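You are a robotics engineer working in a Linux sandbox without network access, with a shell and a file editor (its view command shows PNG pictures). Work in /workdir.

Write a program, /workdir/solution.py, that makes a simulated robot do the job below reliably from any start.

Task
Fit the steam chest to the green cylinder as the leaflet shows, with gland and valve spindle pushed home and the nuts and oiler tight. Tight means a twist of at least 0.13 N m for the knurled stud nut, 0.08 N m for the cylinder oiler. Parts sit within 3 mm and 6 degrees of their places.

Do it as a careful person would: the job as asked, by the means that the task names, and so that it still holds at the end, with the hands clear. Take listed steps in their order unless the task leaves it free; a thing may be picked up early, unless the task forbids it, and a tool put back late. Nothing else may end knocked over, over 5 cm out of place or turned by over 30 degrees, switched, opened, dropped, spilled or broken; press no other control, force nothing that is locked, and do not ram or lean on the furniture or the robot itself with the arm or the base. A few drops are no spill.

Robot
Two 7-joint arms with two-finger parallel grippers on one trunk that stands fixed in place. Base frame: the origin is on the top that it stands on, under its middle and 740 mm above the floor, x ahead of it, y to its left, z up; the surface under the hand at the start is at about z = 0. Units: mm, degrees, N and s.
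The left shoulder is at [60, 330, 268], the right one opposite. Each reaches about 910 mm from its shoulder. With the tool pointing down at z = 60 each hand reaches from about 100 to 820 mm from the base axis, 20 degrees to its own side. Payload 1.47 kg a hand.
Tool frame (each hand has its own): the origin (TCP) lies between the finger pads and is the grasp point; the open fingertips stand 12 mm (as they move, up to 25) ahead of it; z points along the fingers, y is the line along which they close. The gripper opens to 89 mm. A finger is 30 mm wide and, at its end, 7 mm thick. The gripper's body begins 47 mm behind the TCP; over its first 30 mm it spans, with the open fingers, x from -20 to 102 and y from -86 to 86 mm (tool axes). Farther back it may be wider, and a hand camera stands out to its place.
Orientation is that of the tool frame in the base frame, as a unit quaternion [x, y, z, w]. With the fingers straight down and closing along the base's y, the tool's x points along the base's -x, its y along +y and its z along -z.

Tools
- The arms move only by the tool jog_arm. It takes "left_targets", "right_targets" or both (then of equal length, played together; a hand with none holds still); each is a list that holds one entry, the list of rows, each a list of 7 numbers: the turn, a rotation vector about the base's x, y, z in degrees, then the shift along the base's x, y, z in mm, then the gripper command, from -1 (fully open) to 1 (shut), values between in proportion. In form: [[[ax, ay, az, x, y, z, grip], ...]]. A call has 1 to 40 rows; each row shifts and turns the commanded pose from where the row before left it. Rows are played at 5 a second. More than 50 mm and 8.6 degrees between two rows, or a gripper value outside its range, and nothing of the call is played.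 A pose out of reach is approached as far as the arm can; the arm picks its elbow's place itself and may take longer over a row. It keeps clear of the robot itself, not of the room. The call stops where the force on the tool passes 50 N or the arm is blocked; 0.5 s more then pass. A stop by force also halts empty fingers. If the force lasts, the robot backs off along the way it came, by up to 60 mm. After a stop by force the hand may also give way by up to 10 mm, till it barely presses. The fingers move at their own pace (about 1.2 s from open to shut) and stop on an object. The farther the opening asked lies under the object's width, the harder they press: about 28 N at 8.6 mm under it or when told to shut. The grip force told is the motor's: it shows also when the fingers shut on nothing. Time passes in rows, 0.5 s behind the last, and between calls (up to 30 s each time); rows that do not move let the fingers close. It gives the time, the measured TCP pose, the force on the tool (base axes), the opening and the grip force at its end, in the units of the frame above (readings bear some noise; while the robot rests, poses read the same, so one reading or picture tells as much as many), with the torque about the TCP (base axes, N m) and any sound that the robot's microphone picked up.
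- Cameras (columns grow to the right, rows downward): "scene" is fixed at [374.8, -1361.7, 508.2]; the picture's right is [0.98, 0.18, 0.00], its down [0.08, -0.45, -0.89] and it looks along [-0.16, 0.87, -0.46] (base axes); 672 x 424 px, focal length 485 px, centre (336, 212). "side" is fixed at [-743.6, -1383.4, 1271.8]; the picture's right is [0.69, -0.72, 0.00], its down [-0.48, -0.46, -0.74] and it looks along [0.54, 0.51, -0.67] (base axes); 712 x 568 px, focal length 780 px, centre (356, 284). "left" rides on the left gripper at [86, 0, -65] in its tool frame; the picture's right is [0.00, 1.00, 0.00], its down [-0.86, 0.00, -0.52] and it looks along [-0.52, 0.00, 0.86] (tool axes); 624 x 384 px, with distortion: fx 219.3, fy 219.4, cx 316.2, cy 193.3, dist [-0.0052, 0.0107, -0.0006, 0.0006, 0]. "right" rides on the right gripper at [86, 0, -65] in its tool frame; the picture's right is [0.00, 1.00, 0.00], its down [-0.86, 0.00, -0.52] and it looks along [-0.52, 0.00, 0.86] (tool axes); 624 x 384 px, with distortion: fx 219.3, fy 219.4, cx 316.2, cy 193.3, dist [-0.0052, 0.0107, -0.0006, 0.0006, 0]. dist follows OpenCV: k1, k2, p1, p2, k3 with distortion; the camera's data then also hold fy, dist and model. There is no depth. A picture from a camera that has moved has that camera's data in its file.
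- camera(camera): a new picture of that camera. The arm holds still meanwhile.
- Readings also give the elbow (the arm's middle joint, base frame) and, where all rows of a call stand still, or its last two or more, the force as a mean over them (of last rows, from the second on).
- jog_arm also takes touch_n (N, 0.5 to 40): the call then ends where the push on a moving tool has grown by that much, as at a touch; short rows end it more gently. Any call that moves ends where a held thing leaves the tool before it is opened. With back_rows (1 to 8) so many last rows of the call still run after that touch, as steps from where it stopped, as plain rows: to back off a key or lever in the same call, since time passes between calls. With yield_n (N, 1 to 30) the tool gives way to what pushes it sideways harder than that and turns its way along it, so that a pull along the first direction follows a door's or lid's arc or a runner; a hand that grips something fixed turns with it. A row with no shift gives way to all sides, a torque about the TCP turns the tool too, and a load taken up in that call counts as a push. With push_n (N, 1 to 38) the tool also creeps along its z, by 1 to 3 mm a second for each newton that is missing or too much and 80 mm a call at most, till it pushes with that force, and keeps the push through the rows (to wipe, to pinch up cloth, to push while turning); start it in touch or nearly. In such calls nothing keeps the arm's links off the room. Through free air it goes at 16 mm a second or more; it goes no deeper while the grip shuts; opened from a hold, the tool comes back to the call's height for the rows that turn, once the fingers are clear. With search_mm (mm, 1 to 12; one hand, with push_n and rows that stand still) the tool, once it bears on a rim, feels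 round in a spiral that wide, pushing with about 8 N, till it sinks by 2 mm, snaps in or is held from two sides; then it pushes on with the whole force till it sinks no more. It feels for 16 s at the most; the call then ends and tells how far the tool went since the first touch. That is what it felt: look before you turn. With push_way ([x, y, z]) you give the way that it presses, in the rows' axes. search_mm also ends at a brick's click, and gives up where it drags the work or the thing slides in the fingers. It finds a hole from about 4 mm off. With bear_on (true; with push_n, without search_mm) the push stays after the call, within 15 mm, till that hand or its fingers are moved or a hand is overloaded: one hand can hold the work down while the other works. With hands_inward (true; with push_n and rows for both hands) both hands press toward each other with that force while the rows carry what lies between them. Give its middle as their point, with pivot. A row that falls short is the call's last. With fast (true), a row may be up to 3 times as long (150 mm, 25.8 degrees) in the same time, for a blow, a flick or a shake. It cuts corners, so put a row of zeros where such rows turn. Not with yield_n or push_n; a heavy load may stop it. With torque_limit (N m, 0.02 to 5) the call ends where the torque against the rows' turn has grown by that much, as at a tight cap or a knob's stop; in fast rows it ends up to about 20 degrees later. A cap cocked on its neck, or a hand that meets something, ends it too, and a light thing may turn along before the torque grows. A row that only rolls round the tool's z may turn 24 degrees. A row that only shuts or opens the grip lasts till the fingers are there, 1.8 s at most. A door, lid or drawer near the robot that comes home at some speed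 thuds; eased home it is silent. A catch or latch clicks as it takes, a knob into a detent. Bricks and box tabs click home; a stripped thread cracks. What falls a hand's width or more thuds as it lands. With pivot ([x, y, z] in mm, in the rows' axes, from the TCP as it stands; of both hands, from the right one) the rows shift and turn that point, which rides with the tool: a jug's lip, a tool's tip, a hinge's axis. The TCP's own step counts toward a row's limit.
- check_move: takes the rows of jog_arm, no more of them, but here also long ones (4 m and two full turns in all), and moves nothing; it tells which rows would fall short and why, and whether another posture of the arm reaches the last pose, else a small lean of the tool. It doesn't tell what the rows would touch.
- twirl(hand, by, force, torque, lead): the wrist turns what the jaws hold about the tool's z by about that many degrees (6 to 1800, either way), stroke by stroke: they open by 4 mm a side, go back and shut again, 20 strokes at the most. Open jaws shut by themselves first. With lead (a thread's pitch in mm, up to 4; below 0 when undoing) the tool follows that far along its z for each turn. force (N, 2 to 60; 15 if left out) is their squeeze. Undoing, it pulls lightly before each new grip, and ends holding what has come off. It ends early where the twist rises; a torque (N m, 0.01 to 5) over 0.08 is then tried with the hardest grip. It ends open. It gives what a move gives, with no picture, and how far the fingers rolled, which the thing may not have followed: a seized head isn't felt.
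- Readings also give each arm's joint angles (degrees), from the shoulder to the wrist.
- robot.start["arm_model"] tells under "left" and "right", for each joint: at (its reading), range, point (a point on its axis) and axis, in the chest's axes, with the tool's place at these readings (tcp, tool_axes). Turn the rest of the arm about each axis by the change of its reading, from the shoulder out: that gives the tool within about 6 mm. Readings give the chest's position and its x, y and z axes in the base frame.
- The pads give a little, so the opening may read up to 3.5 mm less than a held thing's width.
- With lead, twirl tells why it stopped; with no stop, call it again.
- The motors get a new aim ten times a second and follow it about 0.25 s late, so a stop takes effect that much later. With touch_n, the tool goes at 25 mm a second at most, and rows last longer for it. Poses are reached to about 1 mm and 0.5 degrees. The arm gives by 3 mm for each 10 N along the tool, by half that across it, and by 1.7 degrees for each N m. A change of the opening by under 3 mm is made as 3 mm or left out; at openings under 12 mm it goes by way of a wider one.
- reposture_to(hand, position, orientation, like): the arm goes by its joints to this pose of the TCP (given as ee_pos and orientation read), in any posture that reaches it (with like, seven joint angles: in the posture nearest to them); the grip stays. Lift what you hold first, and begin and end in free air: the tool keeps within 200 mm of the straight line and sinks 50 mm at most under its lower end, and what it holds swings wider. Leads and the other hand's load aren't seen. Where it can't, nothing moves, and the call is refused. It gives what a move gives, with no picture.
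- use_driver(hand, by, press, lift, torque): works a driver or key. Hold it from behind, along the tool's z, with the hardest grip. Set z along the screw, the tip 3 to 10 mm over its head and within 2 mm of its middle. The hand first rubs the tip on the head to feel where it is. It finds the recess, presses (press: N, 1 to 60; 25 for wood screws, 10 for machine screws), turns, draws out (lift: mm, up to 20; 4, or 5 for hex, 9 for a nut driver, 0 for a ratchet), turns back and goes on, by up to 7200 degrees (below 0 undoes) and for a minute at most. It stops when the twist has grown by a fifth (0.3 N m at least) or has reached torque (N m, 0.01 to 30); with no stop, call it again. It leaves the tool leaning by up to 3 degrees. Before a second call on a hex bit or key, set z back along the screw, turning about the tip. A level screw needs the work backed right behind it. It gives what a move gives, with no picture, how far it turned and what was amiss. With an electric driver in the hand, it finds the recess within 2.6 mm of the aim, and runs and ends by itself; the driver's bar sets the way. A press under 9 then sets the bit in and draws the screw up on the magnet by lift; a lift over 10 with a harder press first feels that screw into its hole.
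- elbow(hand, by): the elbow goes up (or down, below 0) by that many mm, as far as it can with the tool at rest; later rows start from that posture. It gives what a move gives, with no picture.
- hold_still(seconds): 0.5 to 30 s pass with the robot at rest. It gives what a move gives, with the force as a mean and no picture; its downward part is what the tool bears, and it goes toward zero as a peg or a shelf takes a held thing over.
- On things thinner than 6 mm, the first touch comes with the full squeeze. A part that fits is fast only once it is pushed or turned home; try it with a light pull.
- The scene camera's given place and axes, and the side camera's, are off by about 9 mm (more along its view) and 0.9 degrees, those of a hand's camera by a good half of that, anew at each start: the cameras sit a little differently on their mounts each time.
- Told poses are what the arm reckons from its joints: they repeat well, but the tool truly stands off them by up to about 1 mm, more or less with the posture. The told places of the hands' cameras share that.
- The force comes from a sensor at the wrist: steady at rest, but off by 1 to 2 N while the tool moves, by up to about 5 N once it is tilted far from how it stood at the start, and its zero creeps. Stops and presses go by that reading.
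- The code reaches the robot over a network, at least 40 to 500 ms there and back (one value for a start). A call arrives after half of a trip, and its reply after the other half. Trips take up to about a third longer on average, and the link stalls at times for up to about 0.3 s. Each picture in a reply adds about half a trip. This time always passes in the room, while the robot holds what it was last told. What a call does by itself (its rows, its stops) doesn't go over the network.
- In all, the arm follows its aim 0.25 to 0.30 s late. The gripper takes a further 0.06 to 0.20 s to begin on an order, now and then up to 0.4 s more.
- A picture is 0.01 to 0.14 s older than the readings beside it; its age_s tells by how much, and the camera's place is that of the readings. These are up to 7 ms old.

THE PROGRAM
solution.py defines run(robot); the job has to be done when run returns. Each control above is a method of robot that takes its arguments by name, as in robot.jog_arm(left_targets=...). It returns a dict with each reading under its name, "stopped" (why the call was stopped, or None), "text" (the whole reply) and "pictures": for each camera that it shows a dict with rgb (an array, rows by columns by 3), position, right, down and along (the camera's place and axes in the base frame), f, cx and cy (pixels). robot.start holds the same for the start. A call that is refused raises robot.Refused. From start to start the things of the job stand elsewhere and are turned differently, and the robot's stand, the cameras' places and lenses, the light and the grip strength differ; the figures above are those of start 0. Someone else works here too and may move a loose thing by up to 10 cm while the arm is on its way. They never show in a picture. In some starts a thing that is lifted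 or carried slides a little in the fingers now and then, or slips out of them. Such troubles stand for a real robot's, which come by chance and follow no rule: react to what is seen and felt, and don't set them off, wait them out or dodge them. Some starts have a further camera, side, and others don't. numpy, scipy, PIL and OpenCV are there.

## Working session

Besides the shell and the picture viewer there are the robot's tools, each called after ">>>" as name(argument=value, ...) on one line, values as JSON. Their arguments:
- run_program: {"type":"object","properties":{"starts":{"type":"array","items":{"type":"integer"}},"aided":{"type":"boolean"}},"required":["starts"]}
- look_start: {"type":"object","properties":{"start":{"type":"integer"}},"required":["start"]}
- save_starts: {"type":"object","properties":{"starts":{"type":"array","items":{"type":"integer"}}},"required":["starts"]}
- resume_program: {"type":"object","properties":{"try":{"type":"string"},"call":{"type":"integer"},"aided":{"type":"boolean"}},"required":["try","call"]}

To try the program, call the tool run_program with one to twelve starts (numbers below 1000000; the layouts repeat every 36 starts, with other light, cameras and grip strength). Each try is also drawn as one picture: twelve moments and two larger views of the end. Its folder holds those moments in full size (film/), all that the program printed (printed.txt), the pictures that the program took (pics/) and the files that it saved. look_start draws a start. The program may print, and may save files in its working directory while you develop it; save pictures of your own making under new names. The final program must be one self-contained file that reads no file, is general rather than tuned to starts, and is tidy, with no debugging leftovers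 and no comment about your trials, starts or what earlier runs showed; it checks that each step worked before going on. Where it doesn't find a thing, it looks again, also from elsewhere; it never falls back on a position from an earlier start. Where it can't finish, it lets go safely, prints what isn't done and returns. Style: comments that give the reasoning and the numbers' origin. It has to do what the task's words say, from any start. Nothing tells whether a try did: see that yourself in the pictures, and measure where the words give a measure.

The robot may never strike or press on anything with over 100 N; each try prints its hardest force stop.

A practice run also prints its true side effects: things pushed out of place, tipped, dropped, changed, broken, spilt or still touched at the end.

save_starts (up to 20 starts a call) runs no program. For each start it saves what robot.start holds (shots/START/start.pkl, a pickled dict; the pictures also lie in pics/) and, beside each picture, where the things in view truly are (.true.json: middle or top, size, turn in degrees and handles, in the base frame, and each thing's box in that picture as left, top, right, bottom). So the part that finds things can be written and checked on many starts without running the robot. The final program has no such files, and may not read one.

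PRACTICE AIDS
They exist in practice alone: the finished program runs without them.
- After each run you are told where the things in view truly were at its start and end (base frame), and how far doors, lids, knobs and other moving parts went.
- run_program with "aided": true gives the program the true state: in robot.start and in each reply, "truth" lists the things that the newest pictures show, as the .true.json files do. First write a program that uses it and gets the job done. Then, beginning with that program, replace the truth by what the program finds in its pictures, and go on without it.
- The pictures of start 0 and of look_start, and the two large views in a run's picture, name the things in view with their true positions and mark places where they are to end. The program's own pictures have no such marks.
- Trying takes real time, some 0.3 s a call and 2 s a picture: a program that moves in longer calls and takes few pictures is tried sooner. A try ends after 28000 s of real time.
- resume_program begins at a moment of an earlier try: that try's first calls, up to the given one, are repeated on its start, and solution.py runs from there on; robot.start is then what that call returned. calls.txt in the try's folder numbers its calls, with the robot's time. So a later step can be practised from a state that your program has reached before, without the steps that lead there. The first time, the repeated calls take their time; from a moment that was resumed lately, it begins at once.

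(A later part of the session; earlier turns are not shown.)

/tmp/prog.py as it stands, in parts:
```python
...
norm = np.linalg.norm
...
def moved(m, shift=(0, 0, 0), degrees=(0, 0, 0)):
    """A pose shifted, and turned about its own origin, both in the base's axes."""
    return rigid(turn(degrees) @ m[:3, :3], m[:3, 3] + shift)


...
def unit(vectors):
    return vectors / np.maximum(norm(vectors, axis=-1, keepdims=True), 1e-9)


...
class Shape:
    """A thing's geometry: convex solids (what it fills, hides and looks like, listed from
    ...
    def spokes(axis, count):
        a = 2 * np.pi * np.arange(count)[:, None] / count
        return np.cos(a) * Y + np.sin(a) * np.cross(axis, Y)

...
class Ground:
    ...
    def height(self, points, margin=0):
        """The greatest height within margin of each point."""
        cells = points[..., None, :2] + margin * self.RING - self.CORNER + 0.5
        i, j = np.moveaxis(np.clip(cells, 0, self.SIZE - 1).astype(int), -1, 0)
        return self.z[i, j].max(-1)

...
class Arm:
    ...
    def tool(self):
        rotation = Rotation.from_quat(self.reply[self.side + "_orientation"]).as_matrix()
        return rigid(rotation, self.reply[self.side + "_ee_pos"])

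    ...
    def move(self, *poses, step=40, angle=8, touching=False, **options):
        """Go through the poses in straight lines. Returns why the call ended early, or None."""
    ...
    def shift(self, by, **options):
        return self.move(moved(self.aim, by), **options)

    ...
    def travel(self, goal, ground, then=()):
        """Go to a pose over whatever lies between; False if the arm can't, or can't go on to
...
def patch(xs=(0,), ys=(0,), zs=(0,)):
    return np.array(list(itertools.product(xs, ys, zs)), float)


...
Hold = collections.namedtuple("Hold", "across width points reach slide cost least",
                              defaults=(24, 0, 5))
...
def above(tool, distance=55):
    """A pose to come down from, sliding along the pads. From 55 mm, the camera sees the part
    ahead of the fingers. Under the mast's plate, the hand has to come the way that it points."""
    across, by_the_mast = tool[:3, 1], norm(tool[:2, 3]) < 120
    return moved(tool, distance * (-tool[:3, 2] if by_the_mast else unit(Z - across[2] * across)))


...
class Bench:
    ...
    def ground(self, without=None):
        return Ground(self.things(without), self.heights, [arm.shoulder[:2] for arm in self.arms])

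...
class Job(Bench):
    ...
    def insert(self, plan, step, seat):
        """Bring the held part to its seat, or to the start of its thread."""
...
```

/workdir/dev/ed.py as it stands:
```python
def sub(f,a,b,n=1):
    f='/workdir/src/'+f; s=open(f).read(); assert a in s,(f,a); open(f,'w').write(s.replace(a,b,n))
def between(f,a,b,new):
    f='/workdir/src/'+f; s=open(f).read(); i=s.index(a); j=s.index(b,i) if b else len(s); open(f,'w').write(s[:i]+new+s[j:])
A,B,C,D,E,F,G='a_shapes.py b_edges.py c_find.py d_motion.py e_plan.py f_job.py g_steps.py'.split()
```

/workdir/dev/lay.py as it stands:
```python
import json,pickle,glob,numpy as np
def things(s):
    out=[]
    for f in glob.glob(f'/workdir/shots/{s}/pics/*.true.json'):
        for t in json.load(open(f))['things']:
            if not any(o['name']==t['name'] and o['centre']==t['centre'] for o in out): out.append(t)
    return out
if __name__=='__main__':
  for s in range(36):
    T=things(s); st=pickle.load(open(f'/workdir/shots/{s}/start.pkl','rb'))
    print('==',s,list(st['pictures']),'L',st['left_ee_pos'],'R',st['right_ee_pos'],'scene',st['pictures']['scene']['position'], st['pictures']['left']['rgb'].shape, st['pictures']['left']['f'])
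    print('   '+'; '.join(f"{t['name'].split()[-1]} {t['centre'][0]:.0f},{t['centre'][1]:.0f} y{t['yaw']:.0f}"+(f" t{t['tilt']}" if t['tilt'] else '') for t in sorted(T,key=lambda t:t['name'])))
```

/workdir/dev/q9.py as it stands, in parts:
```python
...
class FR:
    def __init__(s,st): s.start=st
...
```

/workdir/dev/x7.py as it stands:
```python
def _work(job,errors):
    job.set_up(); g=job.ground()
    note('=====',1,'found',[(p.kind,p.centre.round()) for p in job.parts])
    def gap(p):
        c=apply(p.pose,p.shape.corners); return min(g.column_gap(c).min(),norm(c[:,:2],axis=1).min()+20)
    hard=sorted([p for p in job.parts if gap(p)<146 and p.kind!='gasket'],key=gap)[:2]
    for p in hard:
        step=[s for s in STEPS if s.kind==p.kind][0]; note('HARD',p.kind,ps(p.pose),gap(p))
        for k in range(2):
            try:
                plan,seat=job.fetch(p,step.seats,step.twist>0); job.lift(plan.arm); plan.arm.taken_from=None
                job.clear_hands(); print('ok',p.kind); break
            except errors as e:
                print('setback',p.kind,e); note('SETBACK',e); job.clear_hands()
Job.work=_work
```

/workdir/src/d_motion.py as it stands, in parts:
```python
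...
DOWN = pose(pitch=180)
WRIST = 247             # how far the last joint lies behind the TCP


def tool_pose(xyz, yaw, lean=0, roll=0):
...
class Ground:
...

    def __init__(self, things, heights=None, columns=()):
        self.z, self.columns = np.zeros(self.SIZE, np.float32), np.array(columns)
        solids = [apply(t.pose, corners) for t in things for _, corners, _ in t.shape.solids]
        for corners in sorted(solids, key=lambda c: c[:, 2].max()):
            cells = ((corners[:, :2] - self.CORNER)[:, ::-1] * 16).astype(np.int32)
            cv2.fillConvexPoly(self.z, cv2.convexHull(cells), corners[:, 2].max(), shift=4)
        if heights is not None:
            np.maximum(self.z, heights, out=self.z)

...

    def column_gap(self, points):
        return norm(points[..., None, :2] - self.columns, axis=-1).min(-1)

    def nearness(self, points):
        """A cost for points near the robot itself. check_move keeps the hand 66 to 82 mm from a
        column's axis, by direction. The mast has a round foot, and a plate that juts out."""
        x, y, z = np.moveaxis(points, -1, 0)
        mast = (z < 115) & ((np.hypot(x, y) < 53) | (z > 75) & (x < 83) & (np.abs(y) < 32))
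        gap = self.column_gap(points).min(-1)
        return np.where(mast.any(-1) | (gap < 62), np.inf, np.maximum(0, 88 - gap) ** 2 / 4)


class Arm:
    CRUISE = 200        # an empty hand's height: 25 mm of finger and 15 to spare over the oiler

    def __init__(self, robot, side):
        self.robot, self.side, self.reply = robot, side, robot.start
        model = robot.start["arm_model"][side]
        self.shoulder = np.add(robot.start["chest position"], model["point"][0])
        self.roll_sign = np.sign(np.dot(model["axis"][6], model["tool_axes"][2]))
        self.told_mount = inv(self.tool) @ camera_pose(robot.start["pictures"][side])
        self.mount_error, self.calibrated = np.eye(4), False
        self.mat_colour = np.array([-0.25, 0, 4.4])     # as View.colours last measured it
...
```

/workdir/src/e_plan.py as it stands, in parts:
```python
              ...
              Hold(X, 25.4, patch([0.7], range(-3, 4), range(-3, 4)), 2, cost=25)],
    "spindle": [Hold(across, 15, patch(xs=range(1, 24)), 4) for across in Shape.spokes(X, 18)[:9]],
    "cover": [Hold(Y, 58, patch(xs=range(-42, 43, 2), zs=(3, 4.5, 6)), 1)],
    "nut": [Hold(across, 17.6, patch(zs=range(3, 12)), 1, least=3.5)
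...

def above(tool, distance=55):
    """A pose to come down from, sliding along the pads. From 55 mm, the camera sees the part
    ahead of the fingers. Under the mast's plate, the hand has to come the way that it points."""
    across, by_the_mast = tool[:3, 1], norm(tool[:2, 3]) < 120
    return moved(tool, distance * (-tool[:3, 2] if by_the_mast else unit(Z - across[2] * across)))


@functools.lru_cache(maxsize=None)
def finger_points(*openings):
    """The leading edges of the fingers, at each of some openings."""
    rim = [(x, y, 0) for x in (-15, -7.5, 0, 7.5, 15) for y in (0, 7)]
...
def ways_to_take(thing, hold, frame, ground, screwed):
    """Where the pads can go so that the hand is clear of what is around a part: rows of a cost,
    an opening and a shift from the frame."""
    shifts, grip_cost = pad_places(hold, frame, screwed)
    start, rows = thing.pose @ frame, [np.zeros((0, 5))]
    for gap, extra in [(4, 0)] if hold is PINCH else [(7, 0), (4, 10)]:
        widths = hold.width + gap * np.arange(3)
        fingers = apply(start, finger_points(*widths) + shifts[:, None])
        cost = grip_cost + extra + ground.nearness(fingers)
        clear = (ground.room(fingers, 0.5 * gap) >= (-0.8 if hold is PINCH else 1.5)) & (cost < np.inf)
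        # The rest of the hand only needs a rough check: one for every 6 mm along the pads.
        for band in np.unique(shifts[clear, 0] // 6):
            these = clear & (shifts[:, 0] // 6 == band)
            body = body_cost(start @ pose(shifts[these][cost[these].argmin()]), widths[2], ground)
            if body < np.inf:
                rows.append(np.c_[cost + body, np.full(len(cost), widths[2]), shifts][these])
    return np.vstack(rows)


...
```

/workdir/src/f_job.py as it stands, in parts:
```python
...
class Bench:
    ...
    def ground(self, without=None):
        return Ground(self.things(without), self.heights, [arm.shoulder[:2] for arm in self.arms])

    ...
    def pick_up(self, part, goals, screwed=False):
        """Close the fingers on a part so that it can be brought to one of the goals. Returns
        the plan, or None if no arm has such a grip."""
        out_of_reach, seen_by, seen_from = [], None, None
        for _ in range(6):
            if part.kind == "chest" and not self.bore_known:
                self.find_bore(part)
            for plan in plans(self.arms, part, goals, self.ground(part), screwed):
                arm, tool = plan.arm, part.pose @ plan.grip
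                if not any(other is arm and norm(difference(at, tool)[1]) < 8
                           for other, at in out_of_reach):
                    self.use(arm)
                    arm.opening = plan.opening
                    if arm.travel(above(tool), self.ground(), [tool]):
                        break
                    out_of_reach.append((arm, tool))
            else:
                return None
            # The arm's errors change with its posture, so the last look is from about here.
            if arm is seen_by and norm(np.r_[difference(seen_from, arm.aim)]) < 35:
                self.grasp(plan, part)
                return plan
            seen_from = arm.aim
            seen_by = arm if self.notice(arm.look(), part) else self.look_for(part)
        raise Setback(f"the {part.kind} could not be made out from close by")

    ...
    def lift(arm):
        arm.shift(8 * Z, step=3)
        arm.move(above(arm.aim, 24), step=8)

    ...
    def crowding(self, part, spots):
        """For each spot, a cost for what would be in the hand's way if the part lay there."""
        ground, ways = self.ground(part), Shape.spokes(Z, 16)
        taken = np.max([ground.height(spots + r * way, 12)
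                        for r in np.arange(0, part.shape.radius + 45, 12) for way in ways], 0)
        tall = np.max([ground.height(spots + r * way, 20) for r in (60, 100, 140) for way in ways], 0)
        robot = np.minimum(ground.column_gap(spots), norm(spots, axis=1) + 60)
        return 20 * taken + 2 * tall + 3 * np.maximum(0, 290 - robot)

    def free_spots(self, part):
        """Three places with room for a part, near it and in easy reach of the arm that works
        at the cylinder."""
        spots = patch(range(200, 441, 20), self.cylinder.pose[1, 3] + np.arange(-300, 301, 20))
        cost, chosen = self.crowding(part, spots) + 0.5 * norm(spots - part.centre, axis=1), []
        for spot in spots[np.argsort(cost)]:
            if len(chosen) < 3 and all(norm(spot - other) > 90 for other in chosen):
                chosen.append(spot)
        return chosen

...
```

```bash
cd /workdir; cat dev/q9.py; cat dev/lib.py | head -120
```

```text
from lib import *
import lay
class FR:
    def __init__(s,st): s.start=st
def feasible(job,arm,tool,op):
    w=apply(tool,-WRIST*Z); r=[norm((w-a.shoulder)[:2]) for a in job.arms]
    sk=hand_shape(round(op)).skin; sk=apply(tool,sk[sk[:,2]>-200]); sk=sk[sk[:,2]<330]
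    for a in job.arms:
        d=(sk-a.shoulder)[:,:2]; n=norm(d,axis=1)
        if (n<66+16*np.clip(d[:,0]/n,0,1)**2).any(): return False
    return min(r)>200 and abs(arm.usual_roll(tool))<174
def rig(job,log):
    """pretend to move"""
    for a in job.arms:
        a.travel=lambda goal,g,then=(),a=a: all(feasible(job,a,t,a.opening) for t in [goal,*then]) or bool(log.append('x'))
        def mv(*p,a=a,**k): a.aim=p[-1]; a.reply=dict(a.reply,**{a.side+'_ee_pos':p[-1][:3,3]})
        a.move=mv
    job.use=lambda a:None
    def pick(part,goals,screwed=False):
        for pl in plans(job.arms,part,goals,job.ground(part),screwed):
            if feasible(job,pl.arm,part.pose@pl.grip,pl.opening) and feasible(job,pl.arm,pl.goal@pl.grip,pl.opening):
                log.append(f"{pl.arm.side[0]}{attitude(part.pose@pl.grip)[1]:.0f}{'~' if abs(attitude(part.pose@pl.grip)[2])>6 else ''}/{attitude(pl.goal@pl.grip)[1]:.0f}"+('w' if pl.hold.cost>5 else '')+('g' if pl.opening-pl.hold.width<9 else '')+' '); part.stand=None; job.cur=part; return pl
            log.append('x')
    job.pick_up=pick; job.lift=lambda a:None
    def put(arm,goal): job.cur.pose=goal; return True
    job.put_down=put
    sh=job.shove
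    def shove(p): log.append('SHOVE '); sh(p)
    job.shove=shove
def note(*a): pass
import builtins
if __name__=='__main__':
  globals()['note']=note; Bench.shove.__globals__['note']=note
  for s in map(int,sys.argv[1:]):
    job=Job(FR(pickle.load(open(f'/workdir/shots/{s}/start.pkl','rb')))); T=[x for x in map(from_truth,lay.things(s)) if x]
    c=[t for t in T if t.kind=='cylinder']
    if not c: print(s,'no cylinder'); continue
    job.cylinder=c[0]; job.parts=[t for t in T if t.kind!='cylinder']; out=[]; log=[]; rig(job,log)
    for p in job.parts:
        if on_stand(p): p.stand=Thing(STANDS[p.kind],p.pose); job.stands.append(p.stand)
    for a in job.arms: a.parked=True
    for step in STEPS:
        P=job.loose(step.kind)
        if not P: continue
        p=min(P,key=lambda p:norm(p.centre-job.cylinder.centre)); t0=time.time(); log.clear()
        try: pl,seat=job.fetch(p,step.seats,step.twist>0)
        except Setback as e: log.append('FAIL'); seat=step.seats[0]
        txt=''.join(log).strip()
        import re; txt=re.sub(r'x{3,}',lambda m:f'x{len(m[0])}:',txt)
        if not re.fullmatch(r'[lr]-?\d+/-?\d+',txt) or time.time()-t0>5: out.append(f'{step.kind[:4]} {txt}'+(f' [{time.time()-t0:.0f}s]' if time.time()-t0>5 else ''))
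        job.parts.remove(p); job.fitted.append(p); p.pose=job.cylinder.pose@seat
    print(s,f'({len(job.fitted)})','; '.join(out),flush=True)
import glob,pickle,sys,os,json,time
src=''.join(open(f).read() for f in sorted(glob.glob('/workdir/src/*.py')))
open('/tmp/prog.py','w').write(src)
exec(compile(src,'/tmp/prog.py','exec'))
np.set_printoptions(precision=2,suppress=True,linewidth=170)
MOUNT=rigid(Rotation.from_matrix(np.array([[0,1,0],[-.857,0,-.515],[-.515,0,.857]]).T).as_matrix(),[86,0,-65])
class FakeArm:
    def __init__(s,side='right',width=89): s.side=side; s.width=width; s.told_mount=MOUNT; s.mount_error=np.eye(4); s.mat_colour=np.array([-0.25,0,4.4])
def ypr(m):
    return Rotation.from_matrix(m[:3,:3]).as_euler('ZYX',degrees=True)
def ps(m): return np.r_[m[:3,3],ypr(m)]
def overlay(v,things,k=4,pad=10,others=(),wire=False,box=None,txt=None):
    U=[];W=[]
    for t in things:
        P,T=v.visible_edges(t,list(things)+list(others)); U.append(v.pixels(apply(t.pose,P))); W.append(v.pixels(apply(t.pose,t.shape.corners)))
    u=np.vstack(U); w=np.vstack(W)
    a=np.clip(w.min(0).astype(int)-pad,0,v.size-8); b=np.clip(w.max(0).astype(int)+pad,a+8,v.size)
    if box is not None: a=np.array(box[:2]); b=np.array(box[2:])
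    if k is None: k=max(1,min(8,int(min(470/(b-a)[0],470/(b-a)[1])*4)/4))
    im=cv2.resize(v.rgb[a[1]:b[1],a[0]:b[0],::-1],None,fx=k,fy=k,interpolation=cv2.INTER_CUBIC)
    if wire:
        for t in things:
            for c,C,_ in t.shape.solids:
                h=cv2.convexHull((((v.pixels(apply(t.pose,C))-a+.5)*k-.5)*16).astype(np.int32)); cv2.polylines(im,[h],True,(0,255,255),1,16,4)
    for p in (u-a+.5)*k-.5: cv2.circle(im,(int(p[0]*16),int(p[1]*16)),20,(0,0,255),-1,16,4)
    if txt: cv2.putText(im,txt,(3,14),0,.45,(255,255,255),1,16)
    return im
def grid(ims,nc,fn='/workdir/dev/m.png'):
    h=max(i.shape[0] for i in ims); w=max(i.shape[1] for i in ims)
    nr=-(-len(ims)//nc); M=np.zeros((nr*h,nc*w,3),np.uint8)
    for k,i in enumerate(ims): M[k//nc*h:k//nc*h+i.shape[0],k%nc*w:k%nc*w+i.shape[1]]=i
    cv2.imwrite(fn,M)
KIND={'green cylinder':'cylinder','copper gasket':'gasket','slide valve':'valve','steam chest':'chest','brass gland':'gland','valve spindle':'spindle','chest cover':'cover','knurled stud nut':'nut','cylinder oiler':'oiler'}
def from_truth(t):
    k=KIND.get(t['name'])
    if not k: return None
    R=pose(yaw=t['yaw'])
    if k=='oiler' and t['tilt']>45: R=pose(yaw=t['yaw']+180,pitch=86)
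    mid=SHAPES[k].middle if k!='cylinder' else np.array([19,0,65])
    R[:3,3]=np.array(t['centre'])-R[:3,:3]@mid
    return Thing(k,R)
def load(run,cal=True):
    A={'left':FakeArm('left'),'right':FakeArm('right')}; V=[]
    for f in sorted(glob.glob(f'/workdir/runs/{run}/v*.pkl')):
        d=pickle.load(open(f,'rb')); a=A[d['side']]; a.width=d.get('width',89); a.told_mount=d.get('told_mount',MOUNT)
        if 'mount_error' in d: a.mount_error=d['mount_error']
        p=dict(d['picture']); p['rgb']=cv2.imdecode(p['rgb'],1); v=View(p,a); v.d=d; v.n=int(f[-8:-4]); v.truth=[x for x in map(from_truth,d['truth'] or []) if x]; v.run=run; V.append(v)
    f=f'/workdir/runs/{run}/cal.pkl'
    if cal and os.path.exists(f):
        for h,m in pickle.load(open(f,'rb')).items(): A[h].mount_error=m
    return V,A
def world(V):
    o={}
    for v in V:
        for t in v.truth: o[(t.kind,tuple(t.centre.round()))]=t
    return list(o.values())
def note(*a): print('  #',*a)
def jobat(v):
    """a Job as it was when the picture was taken"""
    d=v.d; j=Job.__new__(Job); a=v.arm; a.mount_error=d['mount_error']; a.width=d['width']; a.in_hand=d['in_hand']; a.holding=None
    j.arms=[a]; j.parts=[]; j.fitted=[]; j.stands=[]; j.heights=None; j.columns=[]; j.bore_known=False
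    for k,p,s in d['things']:
        t=Thing(k,p)
        if k=='cylinder': j.cylinder=t
        elif k in('rack','rest'): j.stands.append(t)
        elif s is None or isinstance(s,str): j.parts.append(t); t.lost=s=='lost'
        else:
            t.step=STEPS[s] if np.ndim(s)==0 else min([x for x in STEPS if x.kind==k],key=lambda x:norm(x.seats[0][:3,3]-s[:3,3])); j.fitted.append(t)
    j.fitted.sort(key=lambda t:[x.name for x in STEPS].index(t.step.name))
    if d['holding']: a.holding=min([t for t in j.parts if t.kind==d['holding']],key=lambda t:norm(t.centre-v.tool[:3,3]))
    return j
def getv(run,n):
    return [v for v in load(run)[0] if v.n==n][0]
def state(run,name):
    f=glob.glob(f'/workdir/runs/{run}/{name}*.pkl'); f.sort(key=lambda x:int(x.split('_')[-1][:-4])); st=pickle.load(open(f[0],'rb'))
    job=Job.__new__(Job); job.arms=[]
    for side,d in zip(('left','right'),st['arms']):
        a=Arm.__new__(Arm); a.__dict__.update(d); a.side=side; a.holding=a.in_hand=a.way_out=a.taken_from=None; a.calibrated=True; job.arms.append(a)
    job.left,job.right=job.arms
    job.cylinder=Thing('cylinder',st['cyl']); job.parts=[]; job.fitted=[]; job.stands=[Thing(k,p) for k,p in st['stands']]; job.searches=0; job.ready=True
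    for k,p,lost,s,sd in st['parts']:
        t=Thing(k,p); t.lost=lost; t.step=None if s is None else STEPS[s]; t.stand=None if sd is None else job.stands[sd]; (job.parts if s is None else job.fitted).append(t)
    job.heights=np.kron(st['heights'],np.ones((5,5))).astype(np.float32); job.bore_known=st['bore']
    return job
def tp(m): return np.r_[m[:3,3],attitude(m)]
def hmap(job,box=(-100,700,-800,500),k=1):
    z=job.ground().z; c=Ground.CORNER; z=z[box[0]-c[0]:box[1]-c[0],box[2]-c[1]:box[3]-c[1]]
    im=cv2.applyColorMap(np.clip(np.sqrt(z/200)*255,0,255).astype(np.uint8),cv2.COLORMAP_TURBO)[::-1,::-1].copy()
    for t in job.loose():
        cv2.putText(im,t.kind[:4],(int(box[3]-t.centre[1]),int(box[1]-t.centre[0])),0,.4,(255,255,255),1,16)
    return cv2.resize(im,None,fx=k,fy=k,interpolation=cv2.INTER_AREA)
```

```bash
cd /workdir; sed -n '55,63p;80,121p' runs/048_start23/log.txt | cut -c1-300; grep -n "check" runs/048_start9/log.txt | grep -v "every row" | cut -c1-330 | awk 'NR%6==0' | head -30
```

```text
53 camera right
54 check right 1 every row is in reach
55 114s jog_a r 1  [ 109.4 -246.8   85.5 -113.8   30.    -0.2] e [-0.1 -0.5 -0.3] F [-0.7, -1.2, 0.8] T [0.19, -0.08, -0.02] w 31.5 J7 -26.7 el 492  
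   # grasp nut (array([-0.87,  0.5 ,  0.  ]), 17.6)  [ 109.53 -246.33   30.78 -114.     30.      0.  ] 0.0
56 117s jog_a r 14 {'touch_n': 6} [ 109.9 -246.8   31.4 -113.8   30.    -0.2] e [ 0.4 -0.5  0.6] F [-0.6, -1.0, 0.9] T [0.17, -0.08, -0.01] w 31.5 J7 -15.5 el 550  
57 119s jog_a r 1  [ 109.8 -246.9   31.4 -113.8   30.    -0.2] e [ 0.2 -0.5  0.5] F [-0.5, -1.1, 1.1] T [0.19, -0.08, -0.02] w 18.1 J7 -15.5 el 550  
58 120s jog_a r 3  [ 109.9 -247.1   39.  -113.8   30.    -0.2] e [ 0.3 -0.7  0.1] F [-0.7, -1.2, 0.8] T [0.2, -0.08, -0.01] w 18.1 J7 -16.1 el 545  
59 121s jog_a r 3  [ 109.7 -247.5   41.5 -113.8   29.9   -0.2] e [  0.   -0.9 -21.4] F [-0.7, -1.0, 1.0] T [0.18, -0.09, -0.01] w 18.1 J7 -16.3 el 544  
   # SETBACK the arm fell short of its aim
76 126s jog_a r 6 {'touch_n': 4} [ 110.  -247.3   31.  -113.8   30.    -0.2] e [ 0.3  0.2 11. ] F [-0.7, -1.2, 1.0] T [0.21, -0.09, -0.02] w 18.1 J7 -15.4 el 550 stopped in row 5 (right hand): the force on the tool changed by as much as was asked; the commanded  
77 128s jog_a r 1  [ 109.9 -247.3   31.  -113.8   30.    -0.2] e [-0.1  0.   0. ] F [-0.7, -1.2, 1.2] T [0.2, -0.09, -0.02] w 29.6 J7 -15.4 el 550  
78 129s jog_a r 3  [ 109.7 -247.    41.4 -113.8   29.9   -0.2] e [-0.3  0.3  0.4] F [-0.8, -1.2, 0.9] T [0.19, -0.09, -0.01] w 29.6 J7 -16.2 el 544  
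79 130s jog_a r 3  [ 109.8 -247.    42.2 -113.8   30.    -0.2] e [ -0.3   0.4 -33.8] F [-0.8, -0.9, 1.1] T [0.16, -0.1, 0.0] w 29.6 J7 -16.2 el 544  
80 check right 9 every row is in reach
81 136s jog_a r 26  [ 162.6 -214.1   51.8 -145.3   19.9    0.3] e [ -0.6   0.2 -34.1] F [-1.0, -0.7, 0.2] T [0.09, -0.13, -0.01] w 88.4 J7 -7.2 el 542  
82 138s jog_a r 7  [ 293.  -214.4  201.4 -144.9   19.9   -0.1] e [ 0.1 -0.1  1.4] F [-0.7, -0.5, 0.6] T [0.08, -0.11, -0.01] w 88.4 J7 -14.1 el 555  
83 check right 7 every row is in reach
84 144s jog_a r 24  [  68.  -197.9   84.7  -54.9   20.2   -0.2] e [ 0.1 -0.4 -1.2] F [0.1, -0.3, 1.1] T [0.08, 0.07, -0.01] w 88.4 J7 -40.8 el 483  
85 camera right
86 check right 17 every row is in reach
87 152s jog_a r 36  [ 158.7 -689.9  301.   119.7    0.4    0.1] e [-1.3  0.1  1. ] F [-0.4, -0.2, 0.6] T [0.03, -0.06, 0.0] w 88.4 J7 -4.5 el 556  
88 check left 15 every row is in reach
89 160s jog_a l 32  [ 162.5 -215.5   85.1 -144.8   20.1   -0.3] e [-0.7 -1.2 -0.8] F [-0.3, -0.1, -0.3] T [0.0, -0.03, -0.01] w 88.8 J7 83.2 el 515  
90 camera left
   # make_out nut (array([ 107.76, -252.3 ,    0.  , -168.54,    0.  ,    0.  ]), array([1.  , 0.71, 1.  ]), False)
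91 check left 15 every row is in reach
92 172s jog_a l 33  [ 159.8  689.3  300.1 -119.9   -0.2   -0. ] e [-0.2 -0.7  0.1] F [0.1, 0.0, -0.5] T [0.0, 0.01, -0.01] w 88.8 J7 30.8 el 430  
93 check right 14 every row is in reach
94 179s jog_a r 30  [ 109.5 -245.4   85.2 -108.6   29.8    0.3] e [-0.4  0.4 -0.6] F [-0.5, -1.2, 1.4] T [0.23, -0.06, -0.02] w 31.3 J7 -19.0 el 516  
95 camera right
96 check right 2 right hand would fall short: row 1, 2 (row 1: the arm would meet the robot's body; short by 3.0 mm and 21.0 degrees; another posture of the arm reaches the last pose)
97 check right 1 right hand would fall short: row 1 (row 1: the arm would meet the robot's body; short by 38.0 mm and 2.0 degrees; another posture of the arm reaches the last pose)
98 check right 14 every row is in reach
99 189s jog_a r 30  [ 159.7 -689.5  300.   119.9    0.1    0.1] e [-0.3  0.5  0. ] F [-0.8, -0.3, 0.5] T [0.05, -0.11, -0.02] w 88.8 J7 -5.0 el 556  
100 check left 18 left hand would fall short: row 17, 18 (row 17: the arm would meet the other arm; short by 5.0 mm and 0.0 degrees; no clear posture reaches the last pose from here; it do
101 check left 18 every row is in reach
102 197s jog_a l 36  [ 109.1 -244.2   86.  -105.5   35.9    0.3] e [-0.2  1.3 -0.1] F [0.0, -0.5, -0.2] T [0.03, 0.01, -0.02] w 31.5 J7 83.6 el 521  
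103 camera left
104 check left 16 every row is in reach
105 208s jog_a l 36  [ 159.4  689.5  300.1 -120.     0.2   -0.3] e [-0.6 -0.5  0.1] F [-0.4, 0.0, -0.3] T [0.0, -0.06, -0.02] w 88.8 J7 31.1 el 429  
106 check right 14 every row is in reach
107 215s jog_a r 30  [ 110.9 -245.3   85.8 -111.5   35.8    0.3] e [ 0.1 -0.8 -0.3] F [-0.5, -1.4, 1.6] T [0.26, -0.07, -0.04] w 31.5 J7 -16.4 el 538  
108 camera right
109 check right 1 every row is in reach
110 218s jog_a r 1  [ 110.2 -244.5   86.  -111.5   35.9   -0.1] e [ 0.2  1.3 -0.1] F [-0.4, -1.5, 1.5] T [0.28, -0.05, -0.05] w 31.5 J7 -16.4 el 539  
   # grasp nut (array([-0.87,  0.5 ,  0.  ]), 17.6)  [ 110.03 -245.82   31.12 -111.54   36.      0.  ] 0.0
111 222s jog_a r 14 {'touch_n': 6} [ 109.8 -245.7   31.5 -111.6   35.9   -0. ] e [-0.2  0.1  0.4] F [-0.3, -1.5, 1.9] T [0.31, -0.05, -0.06] w 31.5 J7 -11.4 el 561  
112 223s jog_a r 1  [ 110.3 -244.5   31.4 -111.6   35.9   -0. ] e [0.3 1.3 0.2] F [-0.5, -1.4, 1.8] T [0.29, -0.05, -0.05] w 18.1 J7 -11.3 el 561  
113 225s jog_a r 3  [ 110.1 -245.    39.  -111.5   35.9   -0.1] e [ 0.1  0.8 -0.2] F [-0.4, -1.7, 1.3] T [0.3, -0.05, -0.06] w 18.1 J7 -12.4 el 558  
114 226s jog_a r 3  [ 109.9 -245.    40.4 -111.4   36.     0. ] e [ -0.1   0.6 -22.8] F [-0.4, -1.6, 1.4] T [0.29, -0.06, -0.05] w 18.1 J7 -12.6 el 558  
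   # SETBACK the arm fell short of its aim
58:56 check right 16 right hand would fall short: row 16 (row 16: the arm would meet the robot's body; short by 15.0 mm and 0.0 degrees; no clear posture reaches the last pose from here; it d
64:62 check right 14 right hand would fall short: row 14 (row 14: the arm would meet the robot's body; short by 16.0 mm and 0.0 degrees; no clear posture reaches the last pose from here; it d
70:68 check left 23 left hand would fall short: row 20, 21, 22, 23 (row 20: joint 1 at its end (1 is at the shoulder); short by 13.0 mm and 4.0 degrees; no clear posture reaches the last pos
76:74 check left 17 left hand would fall short: row 17 (row 17: the arm would meet the robot's body; short by 22.0 mm and 0.0 degrees; no clear posture reaches the last pose from here; it do
82:80 check right 14 right hand would fall short: row 14 (row 14: the arm would meet the robot's body; short by 17.0 mm and 0.0 degrees; no clear posture reaches the last pose from here)
88:86 check right 11 right hand would fall short: row 11 (row 11: the arm would meet the robot's body; short by 46.0 mm and 0.0 degrees; no clear posture reaches the last pose from here)
94:92 check left 18 left hand would fall short: row 15, 16, 17, 18 (row 15: the arm would meet the other arm; short by 5.0 mm and 1.0 degrees; no clear posture reaches the last pose from her
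100:98 check right 16 right hand would fall short: row 15, 16 (row 15: the arm would meet the robot's body; short by 18.0 mm and 0.0 degrees; no clear posture reaches the last pose from here)
106:104 check left 18 left hand would fall short: row 15, 16, 17, 18 (row 15: the arm would meet the other arm; short by 33.0 mm and 5.0 degrees; no clear posture reaches the last pose from he
113:110 check right 10 right hand would fall short: row 10 (row 10: the arm would meet the robot's body; short by 16.0 mm and 0.0 degrees; no clear posture reaches the last pose from here; it d
119:116 check left 18 left hand would fall short: row 18 (row 18: the arm would meet the robot's body; short by 13.0 mm and 0.0 degrees; no clear posture reaches the last pose from here; it do
125:122 check left 23 left hand would fall short: row 20, 21, 22, 23 (row 20: joint 1 at its end (1 is at the shoulder); short by 20.0 mm and 5.0 degrees; no clear posture reaches the last pos
131:128 check right 14 right hand would fall short: row 14 (row 14: the arm would meet the robot's body; short by 15.0 mm and 0.0 degrees; no clear posture reaches the last pose from here)
137:134 check left 18 left hand would fall short: row 18 (row 18: the arm would meet the robot's body; short by 14.0 mm and 0.0 degrees; no clear posture reaches the last pose from here; it do
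143:140 check left 18 left hand would fall short: row 18 (row 18: the arm would meet the robot's body; short by 40.0 mm and 0.0 degrees; no clear posture reaches the last pose from here)
149:146 check right 12 right hand would fall short: row 11, 12 (row 11: the arm would meet the robot's body; short by 10.0 mm and 0.0 degrees; no clear posture reaches the last pose from here)
155:152 check right 11 right hand would fall short: row 10, 11 (row 10: the arm would meet the robot's body; short by 13.0 mm and 0.0 degrees; no clear posture reaches the last pose from here; 
161:158 check left 18 left hand would fall short: row 14, 15, 17, 18 (row 14: the arm would meet the other arm; short by 26.0 mm and 1.0 degrees; no clear posture reaches the last pose from he
```

```bash
cd /workdir; cp -r src /tmp/src_048; cat > /tmp/e1.py <<'EOF'
import sys; sys.path.insert(0,'/workdir/dev')
from ed import *
sub(D,'''WRIST = 247             # how far the last joint lies behind the TCP
''','''WRIST = 247             # how far the last joint lies behind the TCP
COLUMNS = np.array([(60, 330), (60, -330)])     # the arms stand on these, under their shoulders
''')
sub(D,'''def __init__(self, things, heights=None, columns=()):
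        self.z, self.columns = np.zeros(self.SIZE, np.float32), np.array(columns)''','''def __init__(self, things, heights=None):
        self.z = np.zeros(self.SIZE, np.float32)''')
between(D,'''
    def column_gap(self, points):''','''

class Arm:''','''

def column_gap(points):
    return norm(points[..., None, :2] - COLUMNS, axis=-1).min(-1)


def nearness(points):
    """A cost for points near the robot itself. check_move keeps the hand 66 to 82 mm from a
    column's axis, by direction. The mast has a round foot, and a plate that juts out."""
    x, y, z = np.moveaxis(points, -1, 0)
    mast = (z < 115) & ((np.hypot(x, y) < 53) | (z > 75) & (x < 83) & (np.abs(y) < 32))
    gap = column_gap(points).min(-1)
    return np.where(mast.any(-1) | (gap < 62), np.inf, np.maximum(0, 88 - gap) ** 2 / 4)
''')
for f in (E,F):
    s=open('/workdir/src/'+f).read().replace('ground.nearness(','nearness(').replace('ground.column_gap(','column_gap('); open('/workdir/src/'+f,'w').write(s)
sub(F,"self.heights, [arm.shoulder[:2] for arm in self.arms])","self.heights)")
between(E,'def above(','''

@functools''','''def above(tool, distance=55):
    """A pose to come down from, sliding along the pads. From 55 mm, the camera sees the part
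    ahead of the fingers. Close to the robot itself, the hand comes the way that it points."""
    across, place = tool[:3, 1], tool[:3, 3]
    close = norm(place[:2]) < 120 or column_gap(place) < 140
    return moved(tool, distance * (-tool[:3, 2] if close else unit(Z - across[2] * across)))
''')
sub(E,'''    "spindle": [Hold(across, 15, patch(xs=range(1, 24)), 4) for across in Shape.spokes(X, 18)[:9]],
''','''    "spindle": [hold for across in Shape.spokes(X, 18)[:9] for hold in (
        Hold(across, 15, patch(xs=range(1, 24)), 4),
        Hold(across, 6, patch(xs=range(-66, -18, 2)), 3, cost=60))],
''')
sub(F,"if arm.travel(above(tool), self.ground(), [tool]):","if arm.travel(above(tool), self.ground(), [tool, above(tool, 32)]):")
sub(F,'''        arm.shift(8 * Z, step=3)
        arm.move(above(arm.aim, 24), step=8)''','''        arm.shift(6 * Z, step=3, touching=True)
        arm.move(above(arm.aim, 26), step=8)''')
between(F,'''        taken = np.max([ground.height(spots + r * way, 12)''','''
    def free_spots''','''        under, beside, around = (
            np.max([ground.height(spots + r * way, 12) for r in radii for way in ways], 0)
            for radii in (np.arange(0, part.shape.radius + 6, 12), part.shape.radius + np.array([15, 35]),
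                          range(60, 141, 20)))
        robot = np.minimum(column_gap(spots), norm(spots, axis=1) + 60)
        return 2000 * (under > 1) + 15 * beside + 2 * around + 3 * np.maximum(0, 290 - robot)
''')
EOF
python /tmp/e1.py; grep -n "Ground(" src/*.py; sed -i 's/g.column_gap/column_gap/' dev/x7.py; cd dev; timeout 500 python q9.py 9 16 32 23 2 33
```

```text
src/c_find.py:360:    known = (Ground(things).height(points) > 0).astype(np.uint8)
src/f_job.py:32:        return Ground(self.things(without), self.heights)
9 (12) glan r10/10 r0/0; spin r15~/20g; nut l10/10 l0/0; oile r30/-56 r0/0
16 (12) gask l-20/-20w; spin xr8~/10g; oile r-55/31 r0/0
32 (12) gask l-20/-20w; glan xr0/0; spin r9~/10g; nut l20/20 l0/0 [9s]; oile r30/-56 r0/0
23 (12) glan r0/0 r0/0; nut x90:r30/30 r0/0; oile l-55/31 l0/0
2 (12) nut x24:SHOVE FAIL; nut x144:r20/20 r0/0 [9s]; oile r30/-56 r0/0
33 (12) gask x4:l-20/-20w; oile r-55/31g r0/0
```

```bash
cd /workdir; grep -n "SETBACK\|=====\|# grasp\|# make_out\|# shove" runs/045_start3/log.txt | cut -c1-200 | head -70; cat runs/045_start3/printed.txt | tail -30
```

```text
1:===== 1 the first gasket cpu 0 real 0
57:   # grasp gasket (array([0., 1., 0.]), 58)  [ 382.99 -142.8    31.23 -116.85    0.      0.  ] 11.5
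88:===== 2 the slide valve cpu 32 real 246
94:   # grasp valve (array([1., 0., 0.]), 30)  [475.31 -52.62  30.67 122.2    0.     0.  ] 0
130:   # SETBACK the valve is not in its place
131:===== 2 the slide valve cpu 34 real 316
138:   # grasp valve (array([0., 1., 0.]), 28)  [ 296.04 -383.87  107.79   90.21    0.      0.09] 0
170:   # SETBACK the valve is not in its place
171:===== 2 the slide valve cpu 36 real 371
178:   # grasp valve (array([0., 1., 0.]), 28)  [ 298.78 -382.18  108.7    89.37    0.      0.01] 0
202:===== 3 the chest cpu 39 real 414
219:   # grasp chest (array([0., 1., 0.]), 14)  [ 131.91 -158.06   32.46  111.57    0.      0.  ] 0
241:   # grasp chest (array([0., 1., 0.]), 58)  [ 199.03 -220.96   27.74  120.1   -20.      0.  ] 0
247:   # SETBACK the right arm finds no way
248:===== 3 the chest cpu 201 real 895
267:   # SETBACK the valve has been knocked out of place
268:===== 2 the slide valve cpu 259 real 1642
275:   # grasp valve (array([0., 1., 0.]), 28)  [ 298.11 -383.43  107.52   89.7     0.      0.14] 0
304:   # SETBACK the valve is not in its place
305:===== 2 the slide valve cpu 263 real 1698
312:   # grasp valve (array([0., 1., 0.]), 28)  [ 298.36 -387.44  107.71   89.78    0.      0.02] 0
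343:   # SETBACK the valve is not in its place
344:===== 2 the slide valve cpu 266 real 1773
351:   # grasp valve (array([0., 1., 0.]), 28)  [ 296.44 -382.01  109.02   90.34    0.      0.08] 0
380:   # SETBACK the valve is not in its place
381:===== 2 the slide valve cpu 268 real 1830
388:   # grasp valve (array([0., 1., 0.]), 28)  [ 298.5  -385.9   108.78   90.41    0.     -0.04] 0
417:   # SETBACK the valve is not in its place
418:===== 2 the slide valve cpu 271 real 1893
425:   # grasp valve (array([0., 1., 0.]), 28)  [ 297.01 -381.37  108.86   89.81    0.     -0.01] 0
457:   # SETBACK the valve is not in its place
458:===== 2 the slide valve cpu 273 real 1976
465:   # grasp valve (array([0., 1., 0.]), 28)  [ 297.37 -385.83  108.56   89.68    0.      0.08] 0
494:   # SETBACK the valve is not in its place
495:===== 2 the slide valve cpu 276 real 2058
502:   # grasp valve (array([0., 1., 0.]), 28)  [ 297.65 -382.71  109.06   89.79    0.      0.05] 0
526:===== 3 the chest cpu 278 real 2129
539:   # grasp chest (array([0., 1., 0.]), 58)  [ 201.54 -221.53   27.74  120.25  -20.      0.  ] 0
581:===== 4 the gland cpu 281 real 2263
592:   # grasp gland (array([0., 1., 0.]), 23)  [ 113.31 -562.96   28.96  155.2    10.      0.  ] 0
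599:   # SETBACK the gland slipped out of the fingers
600:===== 4 the gland cpu 316 real 2465
610:   # make_out gland (array([ 243.65, -586.3 ,   13.4 , -129.27,   90.  ,    0.  ]), array([0.66, 0.72, 1.  ]), False)
616:   # SETBACK neither arm can get at the gland
617:===== 4 the gland cpu 416 real 2944
623:   # SETBACK neither arm can get at the gland
624:===== 4 the gland cpu 524 real 3451
630:   # SETBACK neither arm can get at the gland
631:===== 4 the gland cpu 631 real 3913
637:   # SETBACK neither arm can get at the gland
638:===== 4 the gland cpu 733 real 4369
644:   # SETBACK neither arm can get at the gland
645:===== 4 the gland cpu 839 real 4855
651:   # SETBACK neither arm can get at the gland
652:===== 4 the gland cpu 954 real 5410
658:   # SETBACK neither arm can get at the gland
659:===== 4 the gland cpu 1068 real 5770
665:   # SETBACK neither arm can get at the gland
666:===== 4 the gland cpu 1175 real 6064
672:   # SETBACK neither arm can get at the gland
Setback with the slide valve: the valve is not in its place.
Setback with the slide valve: the valve is not in its place.
Setback with the chest: the right arm finds no way.
Setback with the chest: the valve has been knocked out of place.
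Setback with the slide valve: the valve is not in its place.
Setback with the slide valve: the valve is not in its place.
Setback with the slide valve: the valve is not in its place.
Setback with the slide valve: the valve is not in its place.
Setback with the slide valve: the valve is not in its place.
Setback with the slide valve: the valve is not in its place.
Setback with the gland: the gland slipped out of the fingers.
solution.py:1977: UserWarning: Gimbal lock detected. Setting third angle to zero since it is not possible to uniquely determine all angles.
  self.look_for(part)
Setback with the gland: neither arm can get at the gland.
Setback with the gland: neither arm can get at the gland.
Setback with the gland: neither arm can get at the gland.
Setback with the gland: neither arm can get at the gland.
Setback with the gland: neither arm can get at the gland.
Setback with the gland: neither arm can get at the gland.
Setback with the gland: neither arm can get at the gland.
Setback with the gland: neither arm can get at the gland.
Setback with the gland: neither arm can get at the gland.
Not fitted: the gland, the valve spindle, the second gasket, the cover, nut 1, nut 2, nut 3, nut 4, the oiler.
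1364 s; real 6385 cpu 1277
```

```bash
cd /workdir; sed -n '236,268p;590,617p' runs/045_start3/log.txt | cut -c1-330
```

```text
197 check right 10 every row is in reach
198 445s jog_a r 21  [ 199.1 -222.5   82.9  120.   -19.8   -0.4] e [0.1 0.4 0.2] F [0.7, -0.2, 0.0] T [0.01, 0.09, -0.03] w 71.6 J7 145.8 el 498  
199 camera right
200 check right 1 every row is in reach
201 448s jog_a r 1  [ 198.9 -221.4   83.3  120.1  -20.1   -0.2] e [-0.1 -0.4  0.6] F [1.0, 0.2, -0.2] T [-0.04, 0.13, -0.05] w 71.6 J7 145.9 el 500  
   # grasp chest (array([0., 1., 0.]), 58)  [ 199.03 -220.96   27.74  120.1   -20.      0.  ] 0
202 451s jog_a r 14 {'touch_n': 6} [ 199.3 -221.4   28.5  120.1  -20.2   -0.2] e [ 0.3 -0.4  0.8] F [0.5, 0.4, -0.3] T [-0.08, 0.07, -0.03] w 71.6 J7 150.4 el 549  
203 453s jog_a r 1  [ 199.4 -221.5   28.4  120.2  -20.1    0.1] e [ 0.3 -0.4  0.5] F [0.6, -1.2, 1.4] T [0.31, 0.21, -0.01] w 58.0 J7 150.1 el 549  
204 454s jog_a r 3  [ 199.7 -221.    37.2  120.2  -19.9   -0.1] e [0.6 0.1 1.3] F [1.0, 0.1, -5.4] T [0.01, 0.13, -0.04] w 58.0 J7 148.7 el 542  
205 456s jog_a r 3  [ 198.8 -221.2   59.   120.2  -20.     0.1] e [-0.4 -0.2  0.8] F [0.1, 0.1, -6.7] T [-0.03, 0.01, -0.01] w 58.0 J7 146.1 el 524  
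206 check right 13 right hand would fall short: row 6 (row 6: the arm would meet the robot's body; short by 20.0 mm and 12.0 degrees; another posture of the arm reaches the last pose)
   # SETBACK the right arm finds no way
===== 3 the chest cpu 201 real 895
207 check right 1 every row is in reach
208 457s jog_a r 2  [ 199.2 -220.9   57.1  120.2  -20.1    0.1] e [ 0.2  0.1 -0.6] F [0.6, 0.0, -6.4] T [0.0, 0.08, -0.02] w 58.0 J7 148.3 el 523  
209 camera right
210 460s jog_a r 5 {'touch_n': 6} [ 200.2 -222.3   33.   120.2  -20.1    0. ] e [ 0.3 -0.  -0.9] F [0.5, 0.1, -6.0] T [-0.02, 0.09, -0.02] w 58.0 J7 148.9 el 546  
211 462s jog_a r 7 {'touch_n': 2} [ 200.7 -222.9   28.7  120.2  -20.1    0. ] e [ 0.8 -0.6  1.8] F [0.5, 0.1, -6.1] T [-0.02, 0.07, -0.02] w 58.0 J7 149.7 el 549 stopped in row 7 (right hand): the force on the tool changed by as much as was asked; the commanded  
212 463s jog_a r 1  [ 201.  -222.5   28.3  120.2  -20.1    0. ] e [ 0.3  0.4 -0.4] F [0.5, -0.2, 0.4] T [0.03, 0.09, -0.02] w 69.7 J7 149.8 el 549  
213 465s jog_a r 3  [ 200.4 -222.4   38.5  120.1  -20.     0.1] e [-0.3  0.5 -0.2] F [0.4, 0.0, 0.4] T [0.0, 0.06, -0.02] w 69.7 J7 148.8 el 540  
214 468s jog_a r 3  [ 200.4 -222.3   73.   120.2  -20.    -0.1] e [-0.3  0.6 -0.7] F [0.4, 0.0, 0.0] T [-0.02, 0.05, -0.02] w 69.7 J7 145.6 el 509  
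215 check right 8 every row is in reach
216 472s jog_a r 15  [ 298.5 -423.2  178.1   89.7   -0.1   -0.1] e [ 0.2  0.  -0.7] F [0.6, 0.0, 1.0] T [0.01, 0.06, -0.01] w 88.7 J7 112.9 el 401  
217 camera right
   # assembly [ 297.32 -384.27   -0.05  -89.98    0.05   -0.02] 0.8 409
   # seated valve [-0.72  1.02  0.  ] 1.044110976097282 0.93 0.86
218 check right 4 every row is in reach
219 477s jog_a r 7  [ 326.6 -410.8  178.8  135.1    0.1   -0.3] e [-0.   0.7  0. ] F [0.6, 0.0, 0.6] T [0.0, 0.06, -0.01] w 88.7 J7 76.2 el 379  
220 camera right
   # assembly [ 297.29 -384.34   -0.27  -89.97   -0.     -0.03] 0.75 408
   # seated valve [-0.66  1.23  0.01] 0.9533305182744898 0.9 0.84
   # SETBACK the valve has been knocked out of place
===== 2 the slide valve cpu 259 real 1642
460 check right 1 every row is in reach
461 1024s jog_a r 1  [ 113.3 -562.8   84.3  155.3   10.1    0.3] e [-0.   0.2  0.3] F [0.0, 0.3, 0.9] T [-0.04, -0.06, -0.03] w 37.3 J7 10.4 el 283  
   # grasp gland (array([0., 1., 0.]), 23)  [ 113.31 -562.96   28.96  155.2    10.      0.  ] 0
462 1027s jog_a r 14 {'touch_n': 6} [ 113.9 -562.6   29.6  155.3   10.    -0. ] e [0.6 0.4 0.6] F [0.2, 0.5, 0.8] T [-0.07, -0.02, 0.0] w 37.3 J7 10.5 el 171  
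463 1029s jog_a r 1  [ 113.9 -562.5   29.5  155.3   10.    -0.2] e [0.4 0.4 0.4] F [0.3, -0.1, 0.7] T [0.0, 0.02, -0.02] w 22.9 J7 10.4 el 171  
464 1031s jog_a r 3  [ 113.5 -562.9   37.3  155.3   10.    -0.2] e [ 0.  -0.   0.2] F [0.5, 0.1, 0.2] T [-0.02, 0.03, -0.04] w 22.9 J7 10.8 el 201  
465 1032s jog_a r 3  [ 113.6 -563.1   59.8  155.3   10.    -0.2] e [ 0.1 -0.2  0.6] F [0.5, 0.1, 0.1] T [-0.01, 0.04, -0.03] w 22.9 J7 11.4 el 227  
466 check right 8 every row is in reach
467 1035s jog_a r 18  [ 225.2 -562.    70.6 -179.8   10.2   -0.1] e [-174.8   -6.    11.6] F [0.4, -0.1, 0.4] T [0.01, 0.03, -0.04] w 0.0 J7 8.1 el 252 stopped in row 6 (right hand): the held thing left the tool; the commanded pose is now the measured  
   # SETBACK the gland slipped out of the fingers
===== 4 the gland cpu 316 real 2465
468 check right 3 every row is in reach
469 1038s jog_a r 5  [ 250.1 -539.2  105.  -144.7    0.1   -0. ] e [-0.2 -0.2  0. ] F [-0.1, 0.4, 0.5] T [-0.07, -0.03, -0.03] w 88.7 J7 -25.5 el 239  
470 camera right
471 check right 8 every row is in reach
472 1045s jog_a r 24  [ 185.5 -584.1  105.2   34.6    0.1    0.1] e [0.8 0.8 0.2] F [0.2, -0.6, 0.8] T [0.09, 0.01, -0.02] w 88.7 J7 132.7 el 355  
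473 camera right
474 check right 4 every row is in reach
475 1050s jog_a r 12  [ 240.5 -595.9  104.9  124.9    0.2   -0. ] e [ 0.  -1.1 -0.1] F [0.2, 0.0, 1.1] T [-0.01, 0.01, -0.03] w 88.7 J7 53.5 el 309  
476 camera right
   # make_out gland (array([ 243.65, -586.3 ,   13.4 , -129.27,   90.  ,    0.  ]), array([0.66, 0.72, 1.  ]), False)
477 check right 5 every row is in reach
478 1073s jog_a r 9  [ 297.6 -424.1  179.1   90.    -0.1    0.2] e [ 0.2  0.6 -0. ] F [0.4, 0.2, 1.0] T [-0.04, 0.04, -0.02] w 88.7 J7 110.8 el 412  
479 camera right
   # assembly [ 297.43 -384.59    0.44  -90.15    0.04    0.  ] 0.73 361
   # seated valve [ 0.57 -0.38  0.03] 0.09844696710718118 0.76 0.8
   # SETBACK neither arm can get at the gland
===== 4 the gland cpu 416 real 2944
```

```bash
cd /workdir; grep -n "SETBACK\|=====\|# grasp\|# make_out\|# shove" runs/045_start15/log.txt | cut -c1-200 | head -70; cat dev/w1.py
```

```text
1:===== 1 the first gasket cpu 0 real 0
57:   # grasp gasket (array([0., 1., 0.]), 58)  [267.6  -22.02  31.23 -90.76   0.     0.  ] 11.5
88:===== 2 the slide valve cpu 35 real 280
94:   # grasp valve (array([0., 1., 0.]), 28)  [ 207.84 -177.69   31.5  -143.56   10.      0.  ] 0
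120:   # SETBACK the valve is not in its place
121:===== 2 the slide valve cpu 39 real 324
128:   # grasp valve (array([1., 0., 0.]), 30)  [ 248.   -337.23  108.   -179.71    0.     -0.05] 0
149:===== 3 the chest cpu 43 real 361
158:   # grasp chest (array([0., 1., 0.]), 14)  [ 103.31 -164.52   47.57 -129.02   10.      0.  ] 0
165:   # SETBACK the chest slipped out of the fingers
166:===== 3 the chest cpu 51 real 400
177:   # make_out chest (array([ 327.47, -417.48,   11.72,  -92.51,  -13.66,   -0.01]), array([1.  , 0.61, 0.  ]), True)
188:   # make_out chest (array([ 327.6 , -418.03,   11.52,   87.44,   13.47,    0.13]), array([1.  , 0.56, 0.  ]), True)
203:   # grasp chest (array([0., 1., 0.]), 58)  [ 327.59 -414.     36.8    87.35    0.      0.13] 0
205:   # SETBACK the fingers did not get hold of the chest
206:===== 3 the chest cpu 68 real 507
220:   # make_out chest (array([ 327.71, -418.13,   11.61,   87.45,   13.49,    0.12]), array([1. , 0.6, 0. ]), True)
235:   # grasp chest (array([0., 1., 0.]), 58)  [ 327.78 -416.81   40.69   87.37   10.      0.12] 0
312:   # SETBACK the chest catches on its way in
313:===== 3 the chest cpu 83 real 780
332:   # grasp chest (array([0., 1., 0.]), 58)  [ 320.47 -637.16   28.89  -90.55    0.     -0.22] 0
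364:===== 4 the gland cpu 85 real 851
import pickle,glob,sys
for run in sys.argv[1:]:
    f=sorted(glob.glob(f'/workdir/runs/{run}/v*.pkl'))[-1]
    d=pickle.load(open(f,'rb'))
    for t in d['truth']: print(t)
```

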